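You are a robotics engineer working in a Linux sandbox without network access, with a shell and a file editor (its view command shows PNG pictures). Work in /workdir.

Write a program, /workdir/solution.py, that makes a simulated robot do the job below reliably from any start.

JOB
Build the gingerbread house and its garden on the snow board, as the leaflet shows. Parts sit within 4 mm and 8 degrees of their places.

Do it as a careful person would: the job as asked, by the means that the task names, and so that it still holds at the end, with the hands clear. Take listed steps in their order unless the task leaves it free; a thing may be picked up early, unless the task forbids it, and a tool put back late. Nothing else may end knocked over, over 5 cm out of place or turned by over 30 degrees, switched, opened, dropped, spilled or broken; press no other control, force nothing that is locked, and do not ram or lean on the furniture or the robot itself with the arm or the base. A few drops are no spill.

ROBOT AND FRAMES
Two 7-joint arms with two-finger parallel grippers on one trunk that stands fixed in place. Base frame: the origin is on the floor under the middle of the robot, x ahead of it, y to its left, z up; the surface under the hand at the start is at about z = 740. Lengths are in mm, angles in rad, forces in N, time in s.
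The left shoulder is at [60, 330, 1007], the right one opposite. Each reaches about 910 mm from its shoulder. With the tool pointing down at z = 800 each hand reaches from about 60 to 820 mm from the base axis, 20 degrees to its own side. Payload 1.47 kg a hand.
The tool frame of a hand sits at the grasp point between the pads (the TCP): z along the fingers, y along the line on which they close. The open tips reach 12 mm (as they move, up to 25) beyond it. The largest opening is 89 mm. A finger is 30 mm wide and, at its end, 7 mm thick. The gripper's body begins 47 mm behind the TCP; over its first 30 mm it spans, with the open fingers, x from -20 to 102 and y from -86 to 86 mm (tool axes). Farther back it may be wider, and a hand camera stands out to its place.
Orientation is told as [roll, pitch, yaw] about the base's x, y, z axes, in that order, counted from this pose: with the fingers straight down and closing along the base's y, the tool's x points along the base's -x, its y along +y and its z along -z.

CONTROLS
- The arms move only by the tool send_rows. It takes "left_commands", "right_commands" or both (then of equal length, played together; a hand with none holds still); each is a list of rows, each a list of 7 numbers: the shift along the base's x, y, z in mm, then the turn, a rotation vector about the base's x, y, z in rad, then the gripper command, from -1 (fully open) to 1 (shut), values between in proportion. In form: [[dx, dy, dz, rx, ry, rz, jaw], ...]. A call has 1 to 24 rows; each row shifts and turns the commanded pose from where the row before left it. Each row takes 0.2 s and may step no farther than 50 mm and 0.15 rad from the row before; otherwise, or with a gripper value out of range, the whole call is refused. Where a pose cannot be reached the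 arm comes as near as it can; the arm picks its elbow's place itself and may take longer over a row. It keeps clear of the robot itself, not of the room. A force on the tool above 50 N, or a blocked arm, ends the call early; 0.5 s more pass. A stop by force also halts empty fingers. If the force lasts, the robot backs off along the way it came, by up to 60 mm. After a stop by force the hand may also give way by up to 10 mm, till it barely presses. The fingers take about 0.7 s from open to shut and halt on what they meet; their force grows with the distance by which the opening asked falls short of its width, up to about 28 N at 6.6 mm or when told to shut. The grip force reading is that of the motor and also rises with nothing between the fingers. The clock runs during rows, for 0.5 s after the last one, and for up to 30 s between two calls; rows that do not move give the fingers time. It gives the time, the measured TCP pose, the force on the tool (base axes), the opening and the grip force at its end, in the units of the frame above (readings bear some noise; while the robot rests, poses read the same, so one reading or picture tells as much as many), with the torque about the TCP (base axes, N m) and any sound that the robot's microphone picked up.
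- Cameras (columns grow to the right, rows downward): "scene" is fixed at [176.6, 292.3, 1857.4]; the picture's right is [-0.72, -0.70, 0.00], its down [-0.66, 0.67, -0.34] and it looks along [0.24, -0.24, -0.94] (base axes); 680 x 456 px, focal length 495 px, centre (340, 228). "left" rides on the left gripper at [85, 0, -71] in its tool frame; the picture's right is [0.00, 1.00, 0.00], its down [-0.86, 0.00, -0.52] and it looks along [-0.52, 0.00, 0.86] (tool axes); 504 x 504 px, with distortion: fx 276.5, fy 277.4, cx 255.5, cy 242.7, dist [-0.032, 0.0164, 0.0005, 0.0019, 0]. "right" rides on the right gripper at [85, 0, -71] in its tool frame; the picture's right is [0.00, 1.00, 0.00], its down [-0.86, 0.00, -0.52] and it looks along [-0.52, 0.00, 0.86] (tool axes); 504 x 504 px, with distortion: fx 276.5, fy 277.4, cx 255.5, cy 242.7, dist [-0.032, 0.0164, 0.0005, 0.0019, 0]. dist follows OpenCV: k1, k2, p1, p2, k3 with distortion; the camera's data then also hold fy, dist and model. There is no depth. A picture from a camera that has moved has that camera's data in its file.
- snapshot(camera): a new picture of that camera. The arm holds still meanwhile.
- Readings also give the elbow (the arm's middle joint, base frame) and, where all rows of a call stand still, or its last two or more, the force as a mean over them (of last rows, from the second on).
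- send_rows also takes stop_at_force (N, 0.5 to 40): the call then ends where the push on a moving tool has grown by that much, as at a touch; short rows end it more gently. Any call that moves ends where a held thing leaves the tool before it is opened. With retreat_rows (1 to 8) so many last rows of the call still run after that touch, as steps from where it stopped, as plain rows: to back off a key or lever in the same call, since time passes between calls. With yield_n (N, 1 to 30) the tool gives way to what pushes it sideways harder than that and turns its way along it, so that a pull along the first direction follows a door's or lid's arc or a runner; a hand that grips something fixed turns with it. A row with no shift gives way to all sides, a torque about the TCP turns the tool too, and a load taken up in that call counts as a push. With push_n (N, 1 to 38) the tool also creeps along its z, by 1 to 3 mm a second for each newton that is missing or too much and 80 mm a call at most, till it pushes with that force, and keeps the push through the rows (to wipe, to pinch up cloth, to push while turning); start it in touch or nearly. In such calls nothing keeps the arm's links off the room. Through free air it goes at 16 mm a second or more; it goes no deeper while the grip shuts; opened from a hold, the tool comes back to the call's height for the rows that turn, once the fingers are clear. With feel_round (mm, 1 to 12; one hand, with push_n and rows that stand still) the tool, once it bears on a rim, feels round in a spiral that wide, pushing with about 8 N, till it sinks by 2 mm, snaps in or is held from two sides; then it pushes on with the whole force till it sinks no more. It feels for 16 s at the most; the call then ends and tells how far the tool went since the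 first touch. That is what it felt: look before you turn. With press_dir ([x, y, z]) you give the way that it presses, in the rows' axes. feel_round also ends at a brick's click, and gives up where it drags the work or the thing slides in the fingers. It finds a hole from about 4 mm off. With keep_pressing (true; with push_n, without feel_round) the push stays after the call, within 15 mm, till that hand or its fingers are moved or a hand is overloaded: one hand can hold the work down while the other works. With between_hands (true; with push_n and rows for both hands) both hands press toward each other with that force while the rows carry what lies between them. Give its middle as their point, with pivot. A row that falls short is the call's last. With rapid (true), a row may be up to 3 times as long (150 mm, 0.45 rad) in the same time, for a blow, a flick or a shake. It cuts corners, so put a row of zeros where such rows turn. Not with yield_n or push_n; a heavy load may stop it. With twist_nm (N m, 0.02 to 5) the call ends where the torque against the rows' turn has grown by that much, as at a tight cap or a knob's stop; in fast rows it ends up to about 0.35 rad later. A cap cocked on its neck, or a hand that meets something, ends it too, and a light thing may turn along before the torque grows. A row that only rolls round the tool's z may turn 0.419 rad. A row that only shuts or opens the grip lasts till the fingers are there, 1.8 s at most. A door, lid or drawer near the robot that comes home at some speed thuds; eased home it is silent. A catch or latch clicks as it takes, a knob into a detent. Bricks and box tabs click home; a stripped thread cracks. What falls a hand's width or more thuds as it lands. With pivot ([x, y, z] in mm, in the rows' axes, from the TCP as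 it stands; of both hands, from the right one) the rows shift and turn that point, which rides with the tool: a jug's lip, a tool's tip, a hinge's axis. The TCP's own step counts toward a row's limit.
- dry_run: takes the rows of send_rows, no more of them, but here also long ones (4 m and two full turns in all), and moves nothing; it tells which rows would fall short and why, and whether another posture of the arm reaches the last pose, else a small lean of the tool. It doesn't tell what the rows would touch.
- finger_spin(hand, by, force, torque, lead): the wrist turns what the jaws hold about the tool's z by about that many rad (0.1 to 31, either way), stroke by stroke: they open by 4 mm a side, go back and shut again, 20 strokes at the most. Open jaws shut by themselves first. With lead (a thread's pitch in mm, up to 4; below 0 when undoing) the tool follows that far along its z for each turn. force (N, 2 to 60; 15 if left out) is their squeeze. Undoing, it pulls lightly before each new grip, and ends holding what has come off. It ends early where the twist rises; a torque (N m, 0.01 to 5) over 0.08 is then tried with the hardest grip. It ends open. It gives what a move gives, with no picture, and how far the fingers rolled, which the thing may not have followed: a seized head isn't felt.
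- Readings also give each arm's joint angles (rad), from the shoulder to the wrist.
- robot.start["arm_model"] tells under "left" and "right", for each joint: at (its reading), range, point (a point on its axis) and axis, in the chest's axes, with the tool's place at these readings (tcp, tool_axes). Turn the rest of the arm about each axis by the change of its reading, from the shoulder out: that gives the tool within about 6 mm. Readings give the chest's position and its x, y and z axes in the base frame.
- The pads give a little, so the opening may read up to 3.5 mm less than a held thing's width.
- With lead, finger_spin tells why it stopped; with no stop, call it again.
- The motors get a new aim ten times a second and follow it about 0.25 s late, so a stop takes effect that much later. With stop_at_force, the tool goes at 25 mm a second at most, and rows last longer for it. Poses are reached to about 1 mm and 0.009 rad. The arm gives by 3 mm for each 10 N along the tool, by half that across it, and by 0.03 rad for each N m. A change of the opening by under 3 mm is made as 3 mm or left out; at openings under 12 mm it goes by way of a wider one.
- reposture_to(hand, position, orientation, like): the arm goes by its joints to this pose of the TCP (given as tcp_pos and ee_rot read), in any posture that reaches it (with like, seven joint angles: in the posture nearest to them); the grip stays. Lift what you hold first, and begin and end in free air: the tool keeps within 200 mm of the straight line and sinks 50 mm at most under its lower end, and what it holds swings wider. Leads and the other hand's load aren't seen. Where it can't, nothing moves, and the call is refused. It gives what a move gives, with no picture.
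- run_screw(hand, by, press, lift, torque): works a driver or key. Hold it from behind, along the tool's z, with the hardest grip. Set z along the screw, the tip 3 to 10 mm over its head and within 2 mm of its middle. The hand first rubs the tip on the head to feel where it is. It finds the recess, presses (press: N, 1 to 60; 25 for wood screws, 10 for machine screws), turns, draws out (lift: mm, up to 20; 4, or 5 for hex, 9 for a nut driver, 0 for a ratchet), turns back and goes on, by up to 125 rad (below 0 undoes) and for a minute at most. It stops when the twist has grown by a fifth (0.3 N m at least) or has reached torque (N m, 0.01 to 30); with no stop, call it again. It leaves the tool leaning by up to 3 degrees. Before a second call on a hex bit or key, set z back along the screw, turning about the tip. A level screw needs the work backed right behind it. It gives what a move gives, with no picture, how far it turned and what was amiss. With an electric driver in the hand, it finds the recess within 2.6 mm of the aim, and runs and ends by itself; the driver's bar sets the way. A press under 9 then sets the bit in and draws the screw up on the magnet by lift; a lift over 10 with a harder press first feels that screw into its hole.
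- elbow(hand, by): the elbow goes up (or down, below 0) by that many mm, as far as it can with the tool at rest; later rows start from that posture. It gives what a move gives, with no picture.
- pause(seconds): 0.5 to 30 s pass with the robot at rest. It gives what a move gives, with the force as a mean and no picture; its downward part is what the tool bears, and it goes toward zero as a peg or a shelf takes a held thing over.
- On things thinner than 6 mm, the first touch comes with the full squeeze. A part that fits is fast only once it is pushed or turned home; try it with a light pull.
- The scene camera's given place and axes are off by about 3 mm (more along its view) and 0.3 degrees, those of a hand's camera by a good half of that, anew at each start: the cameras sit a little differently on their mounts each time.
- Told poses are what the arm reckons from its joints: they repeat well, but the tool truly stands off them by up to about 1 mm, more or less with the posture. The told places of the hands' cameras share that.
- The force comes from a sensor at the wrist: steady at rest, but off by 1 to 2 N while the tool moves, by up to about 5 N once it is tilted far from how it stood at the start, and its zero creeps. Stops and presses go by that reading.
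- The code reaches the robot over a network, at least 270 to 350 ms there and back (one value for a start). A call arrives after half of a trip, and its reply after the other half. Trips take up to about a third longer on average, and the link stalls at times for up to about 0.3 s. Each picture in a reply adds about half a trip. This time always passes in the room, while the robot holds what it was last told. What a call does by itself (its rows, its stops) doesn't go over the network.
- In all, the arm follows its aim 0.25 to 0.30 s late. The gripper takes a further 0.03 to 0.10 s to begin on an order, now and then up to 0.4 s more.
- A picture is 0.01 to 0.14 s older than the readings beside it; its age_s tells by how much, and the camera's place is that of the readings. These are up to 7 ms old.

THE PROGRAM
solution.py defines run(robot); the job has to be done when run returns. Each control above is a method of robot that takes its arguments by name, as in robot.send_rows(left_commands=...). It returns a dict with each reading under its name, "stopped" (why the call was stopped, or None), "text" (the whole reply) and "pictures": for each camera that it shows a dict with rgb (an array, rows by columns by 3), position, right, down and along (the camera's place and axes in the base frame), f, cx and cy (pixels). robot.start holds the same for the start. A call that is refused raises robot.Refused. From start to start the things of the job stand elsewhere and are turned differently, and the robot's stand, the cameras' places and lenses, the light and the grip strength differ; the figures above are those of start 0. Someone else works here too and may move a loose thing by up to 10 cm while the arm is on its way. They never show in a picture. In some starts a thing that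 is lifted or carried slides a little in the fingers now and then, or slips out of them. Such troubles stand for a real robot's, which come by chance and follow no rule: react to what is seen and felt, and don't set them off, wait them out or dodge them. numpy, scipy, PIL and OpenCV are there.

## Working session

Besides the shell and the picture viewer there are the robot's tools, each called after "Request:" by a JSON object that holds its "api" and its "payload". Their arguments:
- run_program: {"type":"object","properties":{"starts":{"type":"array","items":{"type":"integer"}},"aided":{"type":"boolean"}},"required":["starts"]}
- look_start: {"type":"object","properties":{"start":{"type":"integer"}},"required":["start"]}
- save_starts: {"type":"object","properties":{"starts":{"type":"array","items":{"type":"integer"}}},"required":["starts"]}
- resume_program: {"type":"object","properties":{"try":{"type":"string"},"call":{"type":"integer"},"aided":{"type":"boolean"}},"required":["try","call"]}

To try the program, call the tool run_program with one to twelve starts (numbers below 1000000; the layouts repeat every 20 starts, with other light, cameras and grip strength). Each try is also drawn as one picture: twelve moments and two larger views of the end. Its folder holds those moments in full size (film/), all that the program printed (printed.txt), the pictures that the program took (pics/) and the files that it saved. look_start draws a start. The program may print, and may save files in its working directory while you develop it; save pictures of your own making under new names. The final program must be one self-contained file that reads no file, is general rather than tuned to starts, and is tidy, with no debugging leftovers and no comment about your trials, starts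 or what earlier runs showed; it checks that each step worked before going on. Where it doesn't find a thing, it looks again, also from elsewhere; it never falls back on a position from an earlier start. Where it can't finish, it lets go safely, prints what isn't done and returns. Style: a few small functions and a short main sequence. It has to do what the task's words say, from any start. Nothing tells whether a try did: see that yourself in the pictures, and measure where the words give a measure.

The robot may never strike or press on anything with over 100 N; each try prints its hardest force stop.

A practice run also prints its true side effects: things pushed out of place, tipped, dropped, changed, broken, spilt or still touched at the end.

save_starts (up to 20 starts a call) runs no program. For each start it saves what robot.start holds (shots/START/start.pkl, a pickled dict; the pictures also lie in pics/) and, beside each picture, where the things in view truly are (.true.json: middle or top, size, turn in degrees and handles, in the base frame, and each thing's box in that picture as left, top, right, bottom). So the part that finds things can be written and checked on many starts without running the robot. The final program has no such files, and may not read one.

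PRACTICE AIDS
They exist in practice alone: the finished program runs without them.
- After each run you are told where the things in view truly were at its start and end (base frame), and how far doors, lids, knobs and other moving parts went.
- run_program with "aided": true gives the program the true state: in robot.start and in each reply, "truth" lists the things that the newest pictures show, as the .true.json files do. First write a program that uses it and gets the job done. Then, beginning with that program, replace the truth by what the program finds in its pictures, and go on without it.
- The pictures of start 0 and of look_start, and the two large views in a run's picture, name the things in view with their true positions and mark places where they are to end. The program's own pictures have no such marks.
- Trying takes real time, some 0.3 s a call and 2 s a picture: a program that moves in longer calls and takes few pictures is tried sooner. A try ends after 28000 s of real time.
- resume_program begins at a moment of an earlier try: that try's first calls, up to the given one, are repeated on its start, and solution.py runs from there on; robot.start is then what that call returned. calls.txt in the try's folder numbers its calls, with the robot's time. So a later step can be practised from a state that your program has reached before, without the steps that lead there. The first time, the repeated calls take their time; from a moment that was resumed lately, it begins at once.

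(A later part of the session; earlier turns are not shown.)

Request:
{"api": "run_program", "payload": {"starts": [140,141,142,143,144,145,146,147,148,151,154,157], "aided": true}}

```text
start 140: the program ran to its end; ended at 1773 s after 868 calls; force stops 1, the hardest at 50 N; side effects: none; picture: runs/023_start140/film.png
truly, at the start (base frame, mm): snow board middle [415.0, 99.0, 750.0], turned -92.0 degrees; gable wall middle [566.0, 405.0, 814.0], turned -92.0 degrees; gable wall middle [604.0, 404.0, 814.0], turned -92.0 degrees; chocolate door panel middle [465.0, -135.0, 777.0], turned -90.0 degrees; lower tree piece middle [424.0, -240.0, 774.0], turned -90.0 degrees; lower tree piece middle [464.0, -240.0, 774.0], turned -90.0 degrees; biscuit fence middle [505.0, -135.0, 769.0], turned -90.0 degrees; biscuit fence middle [545.0, -135.0, 769.0], turned -90.0 degrees; side wall middle [490.0, 407.0, 777.0], turned -92.0 degrees; roof panel middle [347.0, 465.0, 751.0], turned -115.0 degrees; upper tree piece middle [504.0, -240.0, 781.0], turned -90.0 degrees; side wall middle [528.0, 406.0, 777.0], turned -92.0 degrees; roof panel middle [317.0, -147.0, 751.0], turned -86.0 degrees; upper tree piece middle [544.0, -240.0, 781.0], turned -90.0 degrees; red lollipop middle [578.0, -43.0, 748.0], turned -138.0 degrees; yellow lollipop middle [260.0, 78.0, 748.0], turned -23.0 degrees
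truly, at the end (base frame, mm): snow board middle [415.0, 99.0, 750.0], turned -92.0 degrees; gable wall middle [397.0, 100.0, 816.0], turned 88.0 degrees; gable wall middle [485.0, 98.0, 816.0], turned -92.0 degrees; chocolate door panel middle [382.0, 100.0, 778.0], turned 88.0 degrees; lower tree piece middle [423.0, -235.0, 774.0], turned -91.0 degrees; lower tree piece middle [463.0, -235.0, 774.0], turned -91.0 degrees; biscuit fence middle [504.0, -131.0, 769.0], turned -91.0 degrees; biscuit fence middle [544.0, -131.0, 769.0], turned -91.0 degrees; side wall middle [442.0, 142.0, 791.0], turned 178.0 degrees; roof panel middle [443.0, 142.0, 856.0], turned 178.0 degrees; upper tree piece middle [503.0, -236.0, 781.0], turned -91.0 degrees; side wall middle [439.0, 56.0, 791.0], turned 178.0 degrees; roof panel middle [441.0, 55.0, 856.0], turned -2.0 degrees; upper tree piece middle [543.0, -236.0, 781.0], turned -91.0 degrees; red lollipop middle [578.0, -43.0, 748.0], turned -138.0 degrees; yellow lollipop middle [260.0, 78.0, 748.0], turned -23.0 degrees
stick, lower tree, lower tree, upper tree, upper tree, fence, fence, red lollipop, yellow lollipop

start 141: the program ran to its end; ended at 1251 s after 614 calls; force stops 0; side effects: none; picture: runs/023_start141/film.png
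truly, at the start (base frame, mm): snow board middle [426.0, -66.0, 750.0], turned -84.0 degrees; gable wall middle [579.0, 218.0, 814.0], turned -82.0 degrees; gable wall middle [617.0, 223.0, 814.0], turned -82.0 degrees; chocolate door panel middle [520.0, -290.0, 777.0], turned -90.0 degrees; lower tree piece middle [480.0, -395.0, 774.0], turned -90.0 degrees; lower tree piece middle [520.0, -395.0, 774.0], turned -90.0 degrees; biscuit fence middle [560.0, -290.0, 769.0], turned -90.0 degrees; biscuit fence middle [600.0, -290.0, 769.0], turned -90.0 degrees; side wall middle [504.0, 207.0, 777.0], turned -82.0 degrees; roof panel middle [371.0, 254.0, 751.0], turned 174.0 degrees; upper tree piece middle [560.0, -395.0, 781.0], turned -90.0 degrees; side wall middle [541.0, 212.0, 777.0], turned -82.0 degrees; roof panel middle [374.0, -452.0, 751.0], turned 106.0 degrees; upper tree piece middle [600.0, -395.0, 781.0], turned -90.0 degrees; red lollipop middle [694.0, -195.0, 748.0], turned -12.0 degrees; yellow lollipop middle [692.0, -373.0, 748.0], turned 13.0 degrees
truly, at the end (base frame, mm): snow board middle [426.0, -66.0, 750.0], turned -84.0 degrees; gable wall middle [406.0, -68.0, 816.0], turned -84.0 degrees; gable wall middle [496.0, -59.0, 815.0], turned -84.0 degrees; lower tree piece middle [393.0, 44.0, 775.0], turned 96.0 degrees; lower tree piece middle [418.0, -181.0, 775.0], turned -84.0 degrees; biscuit fence middle [338.0, 10.0, 770.0], turned 96.0 degrees; biscuit fence middle [356.0, -160.0, 770.0], turned 96.0 degrees; roof panel middle [448.0, -20.0, 856.0], turned -174.0 degrees; upper tree piece middle [392.0, 45.0, 795.0], turned 5.0 degrees; side wall middle [456.0, -107.0, 790.0], turned 6.0 degrees; roof panel middle [455.0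, -107.0, 856.0], turned 6.0 degrees; upper tree piece middle [417.0, -181.0, 795.0], turned 7.0 degrees; red lollipop middle [345.0, -46.0, 776.0], turned 9.0 degrees; yellow lollipop middle [351.0, -101.0, 775.0], turned 55.0 degrees; candy stick middle [452.0, -63.0, 891.0], turned 96.0 degrees

start 142: the program ran to its end; ended at 1157 s after 432 calls; force stops 0; side effects: none; picture: runs/023_start142/film.png
truly, at the start (base frame, mm): snow board middle [407.0, 52.0, 750.0], turned -92.0 degrees; gable wall middle [503.0, 313.0, 814.0], turned -105.0 degrees; gable wall middle [540.0, 302.0, 814.0], turned -105.0 degrees; chocolate door panel middle [511.0, -200.0, 777.0], turned -99.0 degrees; lower tree piece middle [456.0, -298.0, 774.0], turned -99.0 degrees; lower tree piece middle [496.0, -304.0, 774.0], turned -99.0 degrees; biscuit fence middle [551.0, -206.0, 769.0], turned -99.0 degrees; biscuit fence middle [591.0, -212.0, 769.0], turned -99.0 degrees; side wall middle [430.0, 333.0, 777.0], turned -105.0 degrees; roof panel middle [284.0, 317.0, 751.0], turned -83.0 degrees; upper tree piece middle [535.0, -310.0, 781.0], turned -99.0 degrees; side wall middle [467.0, 323.0, 777.0], turned -105.0 degrees; roof panel middle [331.0, -214.0, 751.0], turned -101.0 degrees; upper tree piece middle [575.0, -316.0, 781.0], turned -99.0 degrees; red lollipop middle [249.0, 37.0, 748.0], turned -88.0 degrees; yellow lollipop middle [595.0, -28.0, 748.0], turned -70.0 degrees
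truly, at the end (base frame, mm): snow board middle [407.0, 52.0, 750.0], turned -92.0 degrees; gable wall middle [390.0, 52.0, 816.0], turned 88.0 degrees; gable wall middle [477.0, 49.0, 815.0], turned 88.0 degrees; chocolate door panel middle [374.0, 43.0, 774.0], turned -92.0 degrees; lower tree piece middle [456.0, -298.0, 774.0], turned -99.0 degrees; lower tree piece middle [496.0, -304.0, 774.0], turned -99.0 degrees; biscuit fence middle [551.0, -206.0, 769.0], turned -99.0 degrees; biscuit fence middle [591.0, -212.0, 769.0], turned -99.0 degrees; side wall middle [435.0, 94.0, 791.0], turned 178.0 degrees; roof panel middle [284.0, 317.0, 751.0], turned -83.0 degrees; upper tree piece middle [535.0, -310.0, 781.0], turned -99.0 degrees; side wall middle [432.0, 7.0, 791.0], turned 179.0 degrees; roof panel middle [331.0, -214.0, 751.0], turned -101.0 degrees; upper tree piece middle [575.0, -316.0, 781.0], turned -99.0 degrees; red lollipop middle [249.0, 37.0, 748.0], turned -88.0 degrees; yellow lollipop middle [595.0, -28.0, 748.0], turned -70.0 degrees
stick, lower tree, lower tree, upper tree, upper tree, fence, fence, red lollipop, yellow lollipop

start 143: the program ran to its end; ended at 1315 s after 637 calls; force stops 0; side effects: none; picture: runs/023_start143/film.png
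truly, at the start (base frame, mm): snow board middle [506.0, -10.0, 750.0], turned -83.0 degrees; gable wall middle [659.0, 292.0, 814.0], turned -127.0 degrees; gable wall middle [690.0, 269.0, 814.0], turned -127.0 degrees; chocolate door panel middle [570.0, -240.0, 777.0], turned -90.0 degrees; lower tree piece middle [530.0, -345.0, 774.0], turned -90.0 degrees; lower tree piece middle [570.0, -345.0, 774.0], turned -90.0 degrees; biscuit fence middle [610.0, -240.0, 769.0], turned -90.0 degrees; biscuit fence middle [650.0, -240.0, 769.0], turned -90.0 degrees; side wall middle [599.0, 338.0, 777.0], turned -127.0 degrees; roof panel middle [434.0, 263.0, 751.0], turned -85.0 degrees; upper tree piece middle [610.0, -345.0, 781.0], turned -90.0 degrees; side wall middle [629.0, 315.0, 777.0], turned -127.0 degrees; roof panel middle [437.0, -293.0, 751.0], turned 83.0 degrees; upper tree piece middle [650.0, -345.0, 781.0], turned -90.0 degrees; red lollipop middle [334.0, -165.0, 748.0], turned -97.0 degrees; yellow lollipop middle [728.0, -259.0, 748.0], turned -22.0 degrees
truly, at the end (base frame, mm): snow board middle [506.0, -10.0, 750.0], turned -83.0 degrees; gable wall middle [487.0, -13.0, 815.0], turned -83.0 degrees; gable wall middle [575.0, -1.0, 816.0], turned 97.0 degrees; chocolate door panel middle [473.0, -15.0, 778.0], turned 97.0 degrees; lower tree piece middle [471.0, 100.0, 775.0], turned 97.0 degrees; lower tree piece middle [500.0, -125.0, 775.0], turned -83.0 degrees; biscuit fence middle [415.0, 65.0, 770.0], turned 97.0 degrees; biscuit fence middle [437.0, -105.0, 770.0], turned 98.0 degrees; side wall middle [526.0, 36.0, 790.0], turned -173.0 degrees; roof panel middle [527.0, 36.0, 856.0], turned -173.0 degrees; upper tree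 piece middle [471.0, 101.0, 795.0], turned 7.0 degrees; side wall middle [536.0, -49.0, 790.0], turned -173.0 degrees; roof panel middle [538.0, -50.0, 856.0], turned 7.0 degrees; upper tree piece middle [499.0, -125.0, 795.0], turned 7.0 degrees; red lollipop middle [425.0, 7.0, 775.0], turned 116.0 degrees; yellow lollipop middle [430.0, -46.0, 776.0], turned 55.0 degrees
ool; the commanded pose is now the measured one
Trouble with the roof panel: the fingers missed it

start 144: the program ran to its end; ended at 1545 s after 670 calls; force stops 0; side effects: none; picture: runs/023_start144/film.png
truly, at the start (base frame, mm): snow board middle [467.0, 92.0, 750.0], turned -84.0 degrees; gable wall middle [600.0, 401.0, 814.0], turned -107.0 degrees; gable wall middle [636.0, 390.0, 814.0], turned -107.0 degrees; chocolate door panel middle [569.0, -147.0, 777.0], turned -90.0 degrees; lower tree piece middle [529.0, -252.0, 774.0], turned -90.0 degrees; lower tree piece middle [569.0, -252.0, 774.0], turned -90.0 degrees; biscuit fence middle [609.0, -147.0, 769.0], turned -90.0 degrees; biscuit fence middle [649.0, -147.0, 769.0], turned -90.0 degrees; side wall middle [527.0, 423.0, 777.0], turned -107.0 degrees; roof panel middle [389.0, 431.0, 751.0], turned -118.0 degrees; upper tree piece middle [609.0, -252.0, 781.0], turned -90.0 degrees; side wall middle [564.0, 412.0, 777.0], turned -107.0 degrees; roof panel middle [387.0, -257.0, 751.0], turned -4.0 degrees; upper tree piece middle [649.0, -252.0, 781.0], turned -90.0 degrees; red lollipop middle [299.0, 137.0, 748.0], turned 3.0 degrees; yellow lollipop middle [312.0, -18.0, 748.0], turned -9.0 degrees
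truly, at the end (base frame, mm): snow board middle [467.0, 92.0, 750.0], turned -84.0 degrees; gable wall middle [450.0, 90.0, 816.0], turned 96.0 degrees; gable wall middle [538.0, 99.0, 815.0], turned 96.0 degrees; chocolate door panel middle [435.0, 89.0, 778.0], turned -84.0 degrees; lower tree piece middle [529.0, -252.0, 774.0], turned -90.0 degrees; lower tree piece middle [569.0, -252.0, 774.0], turned -90.0 degrees; biscuit fence middle [609.0, -147.0, 769.0], turned -90.0 degrees; biscuit fence middle [649.0, -147.0, 769.0], turned -90.0 degrees; side wall middle [489.0, 138.0, 791.0], turned 5.0 degrees; roof panel middle [389.0, 431.0, 751.0], turned -118.0 degrees; upper tree piece middle [609.0, -252.0, 781.0], turned -90.0 degrees; side wall middle [497.0, 51.0, 791.0], turned -174.0 degrees; roof panel middle [387.0, -257.0, 751.0], turned -4.0 degrees; upper tree piece middle [649.0, -252.0, 781.0], turned -90.0 degrees; red lollipop middle [299.0, 137.0, 748.0], turned 3.0 degrees; yellow lollipop middle [312.0, -17.0, 748.0], turned -10.0 degrees
stick, lower tree, lower tree, upper tree, upper tree, fence, fence, red lollipop, yellow lollipop

start 145: the program ran to its end; ended at 1089 s after 552 calls; force stops 0; side effects: none; picture: runs/023_start145/film.png
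truly, at the start (base frame, mm): snow board middle [483.0, 38.0, 750.0], turned -90.0 degrees; gable wall middle [620.0, 319.0, 814.0], turned -76.0 degrees; gable wall middle [657.0, 328.0, 814.0], turned -76.0 degrees; chocolate door panel middle [523.0, -221.0, 777.0], turned -66.0 degrees; lower tree piece middle [530.0, -333.0, 774.0], turned -66.0 degrees; lower tree piece middle [566.0, -316.0, 774.0], turned -66.0 degrees; biscuit fence middle [559.0, -204.0, 769.0], turned -66.0 degrees; biscuit fence middle [596.0, -187.0, 769.0], turned -66.0 degrees; side wall middle [546.0, 300.0, 777.0], turned -76.0 degrees; roof panel middle [334.0, 447.0, 751.0], turned -80.0 degrees; upper tree piece middle [603.0, -300.0, 781.0], turned -66.0 degrees; side wall middle [583.0, 309.0, 777.0], turned -76.0 degrees; roof panel middle [356.0, -323.0, 751.0], turned -10.0 degrees; upper tree piece middle [639.0, -283.0, 781.0], turned -66.0 degrees; red lollipop middle [337.0, -69.0, 748.0], turned -14.0 degrees; yellow lollipop middle [323.0, 197.0, 748.0], turned -41.0 degrees
truly, at the end (base frame, mm): snow board middle [483.0, 38.0, 750.0], turned -90.0 degrees; gable wall middle [464.0, 38.0, 815.0], turned -90.0 degrees; gable wall middle [553.0, 38.0, 815.0], turned -90.0 degrees; chocolate door panel middle [450.0, 38.0, 778.0], turned 90.0 degrees; lower tree piece middle [463.0, 152.0, 775.0], turned 90.0 degrees; lower tree piece middle [464.0, -75.0, 775.0], turned -90.0 degrees; biscuit fence middle [403.0, 124.0, 770.0], turned 91.0 degrees; biscuit fence middle [404.0, -48.0, 770.0], turned 91.0 degrees; roof panel middle [508.0, 81.0, 856.0], turned -180.0 degrees; upper tree piece middle [463.0, 151.0, 795.0], turned 0.0 degrees; roof panel middle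 [509.0, -6.0, 856.0], turned 0.0 degrees; upper tree piece middle [463.0, -75.0, 795.0], turned 1.0 degrees; red lollipop middle [405.0, 65.0, 775.0], turned 79.0 degrees; yellow lollipop middle [404.0, 11.0, 776.0], turned 49.0 degrees; candy stick middle [510.0, 38.0, 891.0], turned -87.0 degrees

start 146: the program ran to its end; ended at 1322 s after 636 calls; force stops 0; side effects: none; picture: runs/023_start146/film.png
truly, at the start (base frame, mm): snow board middle [510.0, -64.0, 750.0], turned 82.0 degrees; gable wall middle [628.0, 214.0, 814.0], turned -85.0 degrees; gable wall middle [666.0, 217.0, 814.0], turned -85.0 degrees; chocolate door panel middle [564.0, -327.0, 777.0], turned -80.0 degrees; lower tree piece middle [544.0, -437.0, 774.0], turned -80.0 degrees; lower tree piece middle [583.0, -430.0, 774.0], turned -80.0 degrees; biscuit fence middle [604.0, -320.0, 769.0], turned -80.0 degrees; biscuit fence middle [643.0, -312.0, 769.0], turned -80.0 degrees; side wall middle [552.0, 208.0, 777.0], turned -85.0 degrees; roof panel middle [430.0, 187.0, 751.0], turned -166.0 degrees; upper tree piece middle [622.0, -423.0, 781.0], turned -80.0 degrees; side wall middle [590.0, 211.0, 777.0], turned -85.0 degrees; roof panel middle [406.0, -315.0, 751.0], turned -90.0 degrees; upper tree piece middle [662.0, -416.0, 781.0], turned -80.0 degrees; red lollipop middle [399.0, -455.0, 748.0], turned 44.0 degrees; yellow lollipop middle [646.0, -491.0, 755.0], turned -5.0 degrees
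truly, at the end (base frame, mm): snow board middle [510.0, -64.0, 750.0], turned 82.0 degrees; gable wall middle [530.0, -66.0, 815.0], turned -98.0 degrees; gable wall middle [441.0, -54.0, 815.0], turned -98.0 degrees; lower tree piece middle [515.0, -179.0, 775.0], turned -98.0 degrees; lower tree piece middle [545.0, 46.0, 775.0], turned 83.0 degrees; biscuit fence middle [578.0, -159.0, 770.0], turned -98.0 degrees; biscuit fence middle [600.0, 11.0, 770.0], turned -98.0 degrees; side wall middle [480.0, -103.0, 790.0], turned -8.0 degrees; roof panel middle [491.0, -17.0, 856.0], turned 172.0 degrees; upper tree piece middle [515.0, -178.0, 795.0], turned -8.0 degrees; roof panel middle [479.0, -103.0, 856.0], turned -8.0 degrees; upper tree piece middle [546.0, 46.0, 795.0], turned -7.0 degrees; red lollipop middle [585.0, -100.0, 776.0], turned -109.0 degrees; yellow lollipop middle [591.0, -47.0, 775.0], turned -115.0 degrees; candy stick middle [486.0, -60.0, 891.0], turned 82.0 degrees
ith the roof panel: the fingers missed it
Trouble with the yellow lollipop: it is not in its place

start 147: the program ran to its end; ended at 1510 s after 710 calls; force stops 0; side effects: none; picture: runs/023_start147/film.png
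truly, at the start (base frame, mm): snow board middle [431.0, 6.0, 750.0], turned -89.0 degrees; gable wall middle [562.0, 299.0, 814.0], turned -75.0 degrees; gable wall middle [599.0, 308.0, 814.0], turned -75.0 degrees; chocolate door panel middle [430.0, -228.0, 777.0], turned -90.0 degrees; lower tree piece middle [389.0, -333.0, 774.0], turned -90.0 degrees; lower tree piece middle [429.0, -333.0, 774.0], turned -90.0 degrees; biscuit fence middle [470.0, -228.0, 769.0], turned -90.0 degrees; biscuit fence middle [510.0, -228.0, 769.0], turned -90.0 degrees; side wall middle [489.0, 279.0, 777.0], turned -75.0 degrees; roof panel middle [344.0, 319.0, 751.0], turned -150.0 degrees; upper tree piece middle [469.0, -333.0, 781.0], turned -90.0 degrees; side wall middle [526.0, 289.0, 777.0], turned -75.0 degrees; roof panel middle [299.0, -252.0, 751.0], turned -93.0 degrees; upper tree piece middle [509.0, -333.0, 781.0], turned -90.0 degrees; red lollipop middle [280.0, -129.0, 748.0], turned -137.0 degrees; yellow lollipop middle [573.0, -463.0, 748.0], turned 105.0 degrees
truly, at the end (base frame, mm): snow board middle [431.0, 6.0, 750.0], turned -89.0 degrees; gable wall middle [412.0, 5.0, 815.0], turned -89.0 degrees; gable wall middle [502.0, 7.0, 815.0], turned -89.0 degrees; chocolate door panel middle [399.0, 4.0, 778.0], turned 91.0 degrees; lower tree piece middle [409.0, 119.0, 775.0], turned -89.0 degrees; lower tree piece middle [414.0, -108.0, 775.0], turned 92.0 degrees; biscuit fence middle [350.0, 90.0, 770.0], turned 91.0 degrees; biscuit fence middle [354.0, -81.0, 770.0], turned 91.0 degrees; roof panel middle [455.0, 50.0, 856.0], turned -179.0 degrees; upper tree piece middle [410.0, 120.0, 795.0], turned -179.0 degrees; roof panel middle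 [458.0, -37.0, 856.0], turned 1.0 degrees; upper tree piece middle [414.0, -108.0, 795.0], turned -178.0 degrees; red lollipop middle [354.0, 31.0, 776.0], turned 94.0 degrees; yellow lollipop middle [352.0, -23.0, 776.0], turned 49.0 degrees; candy stick middle [458.0, 6.0, 891.0], turned -89.0 degrees; garden rack middle [450.0, -283.0, 749.0], turned -90.0 degrees
ool; the commanded pose is now the measured one
Trouble with the roof panel: the fingers missed it

start 148: the program ran to its end; ended at 1114 s after 540 calls; force stops 0; side effects: none; picture: runs/023_start148/film.png
truly, at the start (base frame, mm): snow board middle [449.0, 100.0, 750.0], turned 98.0 degrees; gable wall middle [562.0, 395.0, 814.0], turned -111.0 degrees; gable wall middle [598.0, 381.0, 814.0], turned -111.0 degrees; chocolate door panel middle [560.0, -162.0, 777.0], turned -82.0 degrees; lower tree piece middle [536.0, -271.0, 774.0], turned -82.0 degrees; lower tree piece middle [575.0, -266.0, 774.0], turned -82.0 degrees; biscuit fence middle [600.0, -156.0, 769.0], turned -82.0 degrees; biscuit fence middle [639.0, -150.0, 769.0], turned -82.0 degrees; side wall middle [491.0, 422.0, 777.0], turned -111.0 degrees; roof panel middle [347.0, 479.0, 751.0], turned 120.0 degrees; upper tree piece middle [615.0, -260.0, 781.0], turned -82.0 degrees; side wall middle [527.0, 408.0, 777.0], turned -111.0 degrees; roof panel middle [407.0, -177.0, 751.0], turned -98.0 degrees; upper tree piece middle [655.0, -254.0, 781.0], turned -82.0 degrees; red lollipop middle [357.0, -312.0, 748.0], turned 12.0 degrees; yellow lollipop middle [279.0, -153.0, 748.0], turned 9.0 degrees
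truly, at the end (base frame, mm): snow board middle [449.0, 100.0, 750.0], turned 98.0 degrees; gable wall middle [470.0, 103.0, 816.0], turned 98.0 degrees; gable wall middle [380.0, 91.0, 816.0], turned 98.0 degrees; chocolate door panel middle [482.0, 105.0, 778.0], turned 98.0 degrees; lower tree piece middle [483.0, -10.0, 775.0], turned -82.0 degrees; lower tree piece middle [454.0, 215.0, 775.0], turned -82.0 degrees; biscuit fence middle [540.0, 26.0, 770.0], turned -82.0 degrees; biscuit fence middle [517.0, 196.0, 770.0], turned 97.0 degrees; side wall middle [431.0, 54.0, 791.0], turned -173.0 degrees; roof panel middle [418.0, 140.0, 856.0], turned -173.0 degrees; upper tree piece middle [483.0, -9.0, 795.0], turned 8.0 degrees; side wall middle [419.0, 139.0, 791.0], turned -173.0 degrees; roof panel middle [430.0, 54.0, 856.0], turned 7.0 degrees; upper tree piece middle [455.0, 216.0, 795.0], turned -172.0 degrees; red lollipop middle [531.0, 82.0, 776.0], turned -170.0 degrees; yellow lollipop middle [525.0, 136.0, 776.0], turned -139.0 degrees

start 151: the program ran to its end; ended at 1064 s after 540 calls; force stops 0; side effects: none; picture: runs/023_start151/film.png
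truly, at the start (base frame, mm): snow board middle [377.0, 68.0, 750.0], turned 179.0 degrees; gable wall middle [615.0, 310.0, 814.0], turned -102.0 degrees; gable wall middle [653.0, 302.0, 814.0], turned -102.0 degrees; chocolate door panel middle [456.0, -204.0, 777.0], turned -90.0 degrees; lower tree piece middle [416.0, -309.0, 774.0], turned -90.0 degrees; lower tree piece middle [456.0, -309.0, 774.0], turned -90.0 degrees; biscuit fence middle [496.0, -204.0, 769.0], turned -90.0 degrees; biscuit fence middle [536.0, -205.0, 769.0], turned -90.0 degrees; side wall middle [541.0, 326.0, 777.0], turned -102.0 degrees; roof panel middle [406.0, 300.0, 751.0], turned 77.0 degrees; upper tree piece middle [496.0, -309.0, 781.0], turned -90.0 degrees; side wall middle [578.0, 318.0, 777.0], turned -102.0 degrees; roof panel middle [322.0, -140.0, 751.0], turned -89.0 degrees; upper tree piece middle [536.0, -310.0, 781.0], turned -90.0 degrees; red lollipop middle [512.0, -89.0, 748.0], turned -41.0 degrees; yellow lollipop middle [630.0, -232.0, 748.0], turned -33.0 degrees
truly, at the end (base frame, mm): snow board middle [377.0, 69.0, 750.0], turned 179.0 degrees; gable wall middle [378.0, 88.0, 815.0], turned 179.0 degrees; gable wall middle [376.0, -2.0, 815.0], turned 179.0 degrees; chocolate door panel middle [378.0, 102.0, 778.0], turned 179.0 degrees; lower tree piece middle [491.0, 87.0, 775.0], turned 179.0 degrees; lower tree piece middle [264.0, 91.0, 775.0], turned -1.0 degrees; biscuit fence middle [464.0, 147.0, 770.0], turned -1.0 degrees; biscuit fence middle [293.0, 150.0, 770.0], turned -1.0 degrees; side wall middle [421.0, 42.0, 790.0], turned 89.0 degrees; roof panel middle [333.0, 44.0, 856.0], turned -91.0 degrees; upper tree piece middle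 [491.0, 88.0, 795.0], turned -91.0 degrees; side wall middle [334.0, 44.0, 790.0], turned 88.0 degrees; roof panel middle [421.0, 42.0, 856.0], turned 89.0 degrees; upper tree piece middle [265.0, 91.0, 795.0], turned -91.0 degrees; red lollipop middle [407.0, 144.0, 776.0], turned -86.0 degrees; yellow lollipop middle [351.0, 148.0, 775.0], turned 62.0 degrees

start 154: the program ran to its end; ended at 1383 s after 660 calls; force stops 0; side effects: none; picture: runs/023_start154/film.png
truly, at the start (base frame, mm): snow board middle [516.0, 88.0, 750.0], turned -87.0 degrees; gable wall middle [648.0, 376.0, 814.0], turned -104.0 degrees; gable wall middle [685.0, 367.0, 814.0], turned -104.0 degrees; chocolate door panel middle [519.0, -156.0, 777.0], turned -85.0 degrees; lower tree piece middle [488.0, -264.0, 774.0], turned -85.0 degrees; lower tree piece middle [528.0, -261.0, 774.0], turned -85.0 degrees; biscuit fence middle [559.0, -153.0, 769.0], turned -85.0 degrees; biscuit fence middle [599.0, -150.0, 769.0], turned -85.0 degrees; side wall middle [574.0, 394.0, 777.0], turned -104.0 degrees; roof panel middle [432.0, 348.0, 751.0], turned -163.0 degrees; upper tree piece middle [567.0, -258.0, 781.0], turned -85.0 degrees; side wall middle [611.0, 385.0, 777.0], turned -104.0 degrees; roof panel middle [371.0, -215.0, 751.0], turned -104.0 degrees; upper tree piece middle [607.0, -254.0, 781.0], turned -85.0 degrees; red lollipop middle [695.0, -185.0, 748.0], turned 85.0 degrees; yellow lollipop middle [670.0, -57.0, 748.0], turned 153.0 degrees
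truly, at the end (base frame, mm): snow board middle [516.0, 88.0, 750.0], turned -87.0 degrees; gable wall middle [496.0, 86.0, 815.0], turned 93.0 degrees; gable wall middle [586.0, 91.0, 815.0], turned 93.0 degrees; chocolate door panel middle [483.0, 86.0, 778.0], turned -87.0 degrees; lower tree piece middle [490.0, 200.0, 775.0], turned -87.0 degrees; lower tree piece middle [502.0, -26.0, 775.0], turned 93.0 degrees; biscuit fence middle [432.0, 169.0, 770.0], turned 93.0 degrees; biscuit fence middle [440.0, -2.0, 770.0], turned 93.0 degrees; roof panel middle [538.0, 132.0, 856.0], turned -177.0 degrees; upper tree piece middle [490.0, 201.0, 795.0], turned -177.0 degrees; roof panel middle [545.0, 45.0, 856.0], turned 3.0 degrees; upper tree piece middle [502.0, -26.0, 795.0], turned -176.0 degrees; red lollipop middle [435.0, 110.0, 776.0], turned 141.0 degrees; yellow lollipop middle [439.0, 57.0, 775.0], turned 52.0 degrees; candy stick middle [542.0, 89.0, 891.0], turned -87.0 degrees
ed in row 7 (right hand): the held thing left the tool; the commanded pose is now the measured one

start 157: the program ran to its end; ended at 1462 s after 671 calls; force stops 0; side effects: none; picture: runs/023_start157/film.png
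truly, at the start (base frame, mm): snow board middle [464.0, 63.0, 750.0], turned 95.0 degrees; gable wall middle [708.0, 307.0, 814.0], turned -98.0 degrees; gable wall middle [746.0, 302.0, 814.0], turned -98.0 degrees; chocolate door panel middle [585.0, -181.0, 777.0], turned -80.0 degrees; lower tree piece middle [564.0, -291.0, 774.0], turned -80.0 degrees; lower tree piece middle [603.0, -284.0, 774.0], turned -80.0 degrees; biscuit fence middle [624.0, -174.0, 769.0], turned -80.0 degrees; biscuit fence middle [664.0, -167.0, 769.0], turned -80.0 degrees; side wall middle [633.0, 317.0, 777.0], turned -98.0 degrees; roof panel middle [496.0, 419.0, 751.0], turned 58.0 degrees; upper tree piece middle [643.0, -277.0, 781.0], turned -80.0 degrees; side wall middle [671.0, 312.0, 777.0], turned -98.0 degrees; roof panel middle [418.0, -262.0, 751.0], turned -179.0 degrees; upper tree piece middle [682.0, -270.0, 781.0], turned -80.0 degrees; red lollipop middle [748.0, -271.0, 748.0], turned 173.0 degrees; yellow lollipop middle [346.0, -160.0, 748.0], turned 144.0 degrees
truly, at the end (base frame, mm): snow board middle [464.0, 64.0, 750.0], turned 95.0 degrees; gable wall middle [485.0, 66.0, 815.0], turned -85.0 degrees; gable wall middle [395.0, 58.0, 815.0], turned -85.0 degrees; chocolate door panel middle [497.0, 66.0, 778.0], turned 95.0 degrees; lower tree piece middle [494.0, -47.0, 775.0], turned -85.0 degrees; lower tree piece middle [475.0, 179.0, 775.0], turned 95.0 degrees; biscuit fence middle [551.0, -15.0, 770.0], turned -85.0 degrees; biscuit fence middle [537.0, 156.0, 770.0], turned 95.0 degrees; side wall middle [444.0, 19.0, 790.0], turned -175.0 degrees; roof panel middle [435.0, 105.0, 856.0], turned -175.0 degrees; upper tree piece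 middle [493.0, -47.0, 795.0], turned 5.0 degrees; side wall middle [437.0, 105.0, 790.0], turned -175.0 degrees; roof panel middle [445.0, 19.0, 856.0], turned 5.0 degrees; upper tree piece middle [476.0, 179.0, 795.0], turned 5.0 degrees; red lollipop middle [544.0, 44.0, 775.0], turned -156.0 degrees; yellow lollipop middle [538.0, 98.0, 776.0], turned -141.0 degrees
is now the measured one
Trouble with the red lollipop: no grip reaches both its place and its goal
```

```bash
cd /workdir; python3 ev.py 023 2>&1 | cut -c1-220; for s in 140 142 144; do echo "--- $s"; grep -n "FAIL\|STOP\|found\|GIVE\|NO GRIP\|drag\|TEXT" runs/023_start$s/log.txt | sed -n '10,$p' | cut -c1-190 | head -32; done
```

```text
023_start140 BAD 1772.7 s fails 23 thuds 0 | lower t-113 [447, 40, -1] tilt 0; lower t+113 [221, 40, -1] tilt 0; upper t-113 [445, 120, -14] tilt 0; upper t+113 [219, 120, -14] tilt 0; biscuit-85 [312, 177, -1] tilt 0; b
023_start141 OK  1250.2 s fails 0 thuds 0 | 
023_start142 BAD 1156.6 s fails 11 thuds 0 | gable w+0 [1, 3, 1] tilt 3; chocola+0 [10, 0, -4] tilt 64; roof pa+44 [224, -92, -106] tilt -45; roof pa-44 [-217, -157, -106] tilt -45; lower t-113 [461, 81, -1] tilt 0; lowe
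023_start143 OK  1314.2 s fails 4 thuds 0 | 
023_start144 BAD 1544.0 s fails 9 thuds 0 | gable w+0 [0, 3, 1] tilt 2; roof pa+44 [295, -141, -106] tilt -45; roof pa-44 [-301, -67, -106] tilt -45; lower t-113 [462, 46, -1] tilt 0; lower t+113 [236, 46, -1] tilt 0; up
023_start145 OK  1088.1 s fails 0 thuds 0 | 
023_start146 OK  1321.4 s fails 3 thuds 0 | 
023_start147 OK  1509.1 s fails 6 thuds 0 | 
023_start148 OK  1113.5 s fails 0 thuds 0 | yellow +27 [-2, -2, 0] tilt 6
023_start151 OK  1063.8 s fails 0 thuds 0 | red lol-27 [-2, 2, 0] tilt 6
023_start154 OK  1382.9 s fails 2 thuds 0 | 
023_start157 OK  1460.9 s fails 3 thuds 1 | yellow +27 [0, 1, 0] tilt 6
--- 140
69:[ 301.6 c133 p11]    FAIL transfer it does not go in 15.1 6.3
80:[ 344.8 c153 p13]    FAIL it does not go in true: [-1.3 -7.2 21.6] yaw -0 tilt 6/0
83:[ 378.4 c171 p16]    found gable wall rack [604.1 401.  745.8   0.2   0.6 -92.1] 0.34 true: [0.3 0.1 1.9] yaw 0 tilt 0/1
195:[ 818.3 c381 p41]    FAIL transfer it does not go in 16.4 31.4
207:[ 868.2 c404 p43]    FAIL it does not go in true: [ 1.4 -4.1 12.6] yaw -0 tilt 11/6
210:[ 903.0 c424 p46]    found door garden rack [ 467.  -130.3  746.6    1.5    0.1  -91.2] 0.30 true: [-0.3 -2.2  0.5] yaw 1 tilt 0/2
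272:[1133.1 c543 p59]    STOP send_rows stopped in row 4 (left hand): the held thing left the tool; the commanded pose is now the measured one
273:[1133.1 c543 p59]    FAIL transfer stopped in row 4 (left hand): the held thing left the tool; the commanded pose is now the measured one 0.1 8.9
274:[1133.1 c543 p59]    FAIL stopped in row 4 (left hand): the held thing left the tool; the commanded pose is now the measured one true: -
277:[1163.9 c560 p62]    found candy stick None [ 592.4  169.4  763.3   -0.     0.  -107.1] 0.41 true: -
283:[1192.0 c574 p63]    FAIL transfer the fingers missed it 0.0 8.5
284:[1192.0 c574 p63]    FAIL the fingers missed it true: -
287:[1226.4 c592 p66]    found candy stick None [590.3 169.3 763.9   0.   -0.   72.5] 0.43 true: -
293:[1253.3 c606 p67]    FAIL transfer the fingers missed it 0.3 7.8
294:[1253.3 c606 p67]    FAIL the fingers missed it true: -
297:[1286.3 c624 p70]    found candy stick None [588.3 170.9 762.6  -0.    0.   72.5] 0.43 true: -
303:[1317.4 c641 p71]    STOP send_rows stopped in row 4 (left hand): the held thing left the tool; the commanded pose is now the measured one
304:[1317.4 c641 p71]    FAIL transfer stopped in row 4 (left hand): the held thing left the tool; the commanded pose is now the measured one 0.1 7.0
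305:[1317.4 c641 p71]    FAIL stopped in row 4 (left hand): the held thing left the tool; the commanded pose is now the measured one true: -
308:[1349.3 c659 p74]    found candy stick None [ 591.7  168.3  763.3   -0.     0.  -107.5] 0.43 true: -
314:[1377.8 c673 p75]    FAIL transfer the fingers missed it 0.4 7.8
315:[1377.8 c673 p75]    FAIL the fingers missed it true: -
318:[1412.3 c691 p78]    found candy stick None [589.2 167.9 763.4   0.    0.   71.9] 0.43 true: -
324:[1438.4 c705 p79]    FAIL transfer the fingers missed it 0.6 7.8
325:[1438.4 c705 p79]    FAIL the fingers missed it true: -
328:[1471.6 c723 p82]    found candy stick None [588.3 169.9 763.3  -0.    0.   72.4] 0.43 true: -
334:[1503.8 c738 p83]    FAIL transfer the fingers missed it 0.3 7.8
335:[1503.8 c738 p83]    FAIL the fingers missed it true: -
338:[1532.2 c755 p86]    found candy stick None [592.3 168.1 763.5   0.    0.   72.4] 0.43 true: -
344:[1560.5 c769 p87]    FAIL transfer the fingers missed it 0.5 7.8
345:[1560.5 c769 p87]    FAIL the fingers missed it true: -
348:[1594.9 c787 p90]    found candy stick None [ 591.1  167.   762.1   -0.    -0.  -108. ] 0.43 true: -
--- 142
115:[ 475.9 c218 p26]    STOP send_rows stopped in row 3 (left hand): the held thing left the tool; the commanded pose is now the measured one
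116:[ 475.9 c218 p26]    FAIL transfer stopped in row 3 (left hand): the held thing left the tool; the commanded pose is now the measured one 0.0 26.5
117:[ 475.9 c218 p26]    FAIL stopped in row 3 (left hand): the held thing left the tool; the commanded pose is now the measured one true: [-6.1  3.2 35.6] yaw 0 tilt 14/11
120:[ 505.8 c236 p29]    found door None [413.   21.2 777.3 106.3  14.4 176.8] 0.27 true: [ 39.7  12.  -13.1] yaw -89 tilt 64/106
121:[ 505.8 c236 p29]    NO GRIP None
122:[ 505.8 c236 p29]    FAIL no grip reaches both its place and its goal true: [ 39.7  12.  -13.1] yaw -89 tilt 64/106
125:[ 565.3 c252 p32]    found door None [403.3  20.8 762.   90.    0.2 177.2] 0.19 true: [30.3 12.1 -9.3] yaw -89 tilt 64/90
126:[ 565.3 c252 p32]    NO GRIP None
127:[ 565.3 c252 p32]    FAIL no grip reaches both its place and its goal true: [30.3 12.1 -9.3] yaw -89 tilt 64/90
130:[ 625.0 c269 p35]    found door None [ 372.    33.9  811.3 -113.8  -83.3   19.7] 0.13 true: [-36.5   5.3 -19. ] yaw 68 tilt 64/93
131:[ 664.1 c285 p37]    found door None [ 374.4   61.2  842.2 -162.4  -49.3 -104.9] 0.20 true: [-40.2  13.4  26.4] yaw 13 tilt 64/128
133:[ 691.9 c300 p40]    found door None [412.8  80.1 762.3  90.    0.    0.1] 0.20 true: [-38.8  11.7   7. ] yaw 88 tilt 64/90
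134:[ 691.9 c300 p40]    NO GRIP None
135:[ 691.9 c300 p40]    FAIL no grip reaches both its place and its goal true: [-38.8  11.7   7. ] yaw 88 tilt 64/90
138:[ 751.3 c316 p43]    found door None [412.6  85.6 763.3  90.   -0.1   1.4] 0.20 true: [-39.5  10.8  11.6] yaw 87 tilt 64/90
139:[ 751.3 c316 p43]    NO GRIP None
140:[ 751.3 c316 p43]    FAIL no grip reaches both its place and its goal true: [-39.5  10.8  11.6] yaw 87 tilt 64/90
143:[ 810.4 c332 p46]    found door None [379.5  27.6 784.6 -98.3 -73.8   6.9] 0.11 true: [-11.1  -2.8 -14.3] yaw 81 tilt 64/92
144:[ 849.8 c348 p48]    found door None [386.2  80.5 791.9  77.4  78.4 -15.2] 0.22 true: [ 17.2 -13.9   7.3] yaw -77 tilt 64/87
146:[ 877.0 c363 p51]    found door None [406.8  83.6 762.5  90.    0.    7.8] 0.24 true: [-38.   11.5   5.7] yaw 80 tilt 64/90
147:[ 877.0 c363 p51]    NO GRIP None
148:[ 877.0 c363 p51]    FAIL no grip reaches both its place and its goal true: [-38.   11.5   5.7] yaw 80 tilt 64/90
151:[ 936.4 c379 p54]    found door None [404.7  17.8 763.3  90.   -0.1 176.9] 0.17 true: [32.1 10.7 -6.5] yaw -89 tilt 64/90
152:[ 936.4 c379 p54]    NO GRIP None
153:[ 936.4 c379 p54]    FAIL no grip reaches both its place and its goal true: [32.1 10.7 -6.5] yaw -89 tilt 64/90
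156:[ 995.6 c395 p57]    found door None [ 377.    31.9  818.  -133.9   64.   -49.3] 0.16 true: [35.  17.2 -6.6] yaw -43 tilt 64/108
157:[ 995.6 c395 p57]    NO GRIP None
158:[ 995.6 c395 p57]    FAIL no grip reaches both its place and its goal true: [35.  17.2 -6.6] yaw -43 tilt 64/108
161:[1060.4 c412 p60]    found door None [405.9  18.5 762.8  90.   -0.2 164.3] 0.29 true: [ 37.4  11.1 -15.1] yaw -76 tilt 64/90
162:[1060.4 c412 p60]    NO GRIP None
163:[1060.4 c412 p60]    FAIL no grip reaches both its place and its goal true: [ 37.4  11.1 -15.1] yaw -76 tilt 64/90
166:[1120.5 c429 p63]    found door None [414.3  21.3 768.5 -76.1  -7.9  -8.5] 0.21 true: [-41.9  -7.3 -12.3] yaw -83 tilt 64/76
--- 144
67:[ 286.4 c132 p15]    STOP send_rows stopped in row 5 (left hand): the held thing left the tool; the commanded pose is now the measured one
68:[ 286.4 c132 p15]    FAIL transfer stopped in row 5 (left hand): the held thing left the tool; the commanded pose is now the measured one 23.0 0.0
69:[ 286.4 c132 p15]    FAIL stopped in row 5 (left hand): the held thing left the tool; the commanded pose is now the measured one true: [   0.    -2.6 -217.2] yaw -0 tilt 0/1
72:[ 315.1 c148 p18]    found side wall None [529.3 420.3 759.8  90.1  -0.   68.8] 0.65 true: [ 1.3  3.3 -0.8] yaw 0 tilt 90/90
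97:[ 470.7 c203 p23]    STOP send_rows stopped in row 6 (right hand): the held thing left the tool; the commanded pose is now the measured one
98:[ 470.7 c203 p23]    FAIL transfer stopped in row 6 (right hand): the held thing left the tool; the commanded pose is now the measured one 22.4 0.0
99:[ 470.7 c203 p23]    FAIL stopped in row 6 (right hand): the held thing left the tool; the commanded pose is now the measured one true: [-216.4    5.4  -13.9] yaw -33 tilt 90/90
102:[ 497.3 c219 p26]    found side wall None [325.5 -39.5 747.5  84.9 -10.3  21.8] 0.61 true: [1.4 4.6 1.2] yaw 0 tilt 90/85
131:[ 711.6 c289 p32]    FAIL it is not in its place true: [ 0.7 -3.6  0.4] yaw 26 tilt 90/89
134:[ 747.9 c308 p35]    found side wall None [394.8  28.5 805.8  95.6 -86.9  -0. ] 0.32 true: [ 4.5 -0.8  1.8] yaw 6 tilt 90/90
183:[ 997.3 c416 p46]    STOP send_rows stopped in row 3 (left hand): the held thing left the tool; the commanded pose is now the measured one
184:[ 997.3 c416 p46]    FAIL transfer stopped in row 3 (left hand): the held thing left the tool; the commanded pose is now the measured one 0.1 25.0
185:[ 997.3 c416 p46]    FAIL stopped in row 3 (left hand): the held thing left the tool; the commanded pose is now the measured one true: [-6.7  0.7 13.6] yaw 1 tilt 10/11
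188:[1027.8 c434 p49]    found door None [429.8  99.4 759.6  -2.1   1.2 -83.1] 0.16 true: [1.5 4.8 0.7] yaw 1 tilt 9/2
239:[1218.0 c522 p58]    FAIL transfer it does not go in 16.4 31.6
240:[1219.8 c523 p58]    FAIL it does not go in true: [  3.1  -4.8 -26.8] yaw 2 tilt 15/1
243:[1252.3 c541 p61]    found door None [542.7  74.4 766.8  33.3  73.3 127.7] 0.13 true: [ 11.6 106.2  -7.1] yaw -32 tilt 0/76
244:[1297.7 c558 p63]    found door None [ 434.9   44.5  828.7   46.1  -59.4 -126.4] 0.15 true: [-61.9 -14.6  -7.5] yaw 42 tilt 0/69
245:[1330.8 c573 p65]    found door None [ 382.  -221.4  748.7   90.     0.1   -4.7] 0.14 true: [  27.2   29.5 -343.7] yaw -79 tilt 0/90
246:[1362.1 c587 p67]    found door None [484.  130.3 762.1  90.    0.1   3.3] 0.00 true: [-51.3  15.9   8.4] yaw -87 tilt 0/90
248:[1392.0 c603 p70]    found door None [434.  110.2 808.5 130.3  86.5  46.9] 0.10 true: [29.5 -2.8 -7.7] yaw 49 tilt 0/92
249:[1433.8 c619 p72]    found door None [ 368.9 -277.1  761.    93.1  -17.8  -88. ] 0.10 true: [-340.9  123.1 -115.6] yaw 4 tilt 0/93
250:[1462.2 c633 p74]    found door None [456.6  67.3 825.5  95.1  25.3  95.7] 0.15 true: [ 41.8 -34.4 -46.4] yaw 0 tilt 0/95
251:[1492.9 c647 p76]    found door None [591.5 153.5 746.   90.4 -10.1  14.2] 0.00 true: [-159.4   60.9   -6.2] yaw 82 tilt 0/90
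253:[1532.9 c667 p79]    found door None [ 396.4 -240.4  748.8   90.1    0.1   82.4] 0.09 true: [331.6  29.7 -35.2] yaw 14 tilt 0/90
254:[1532.9 c667 p79] GIVE UP door
```

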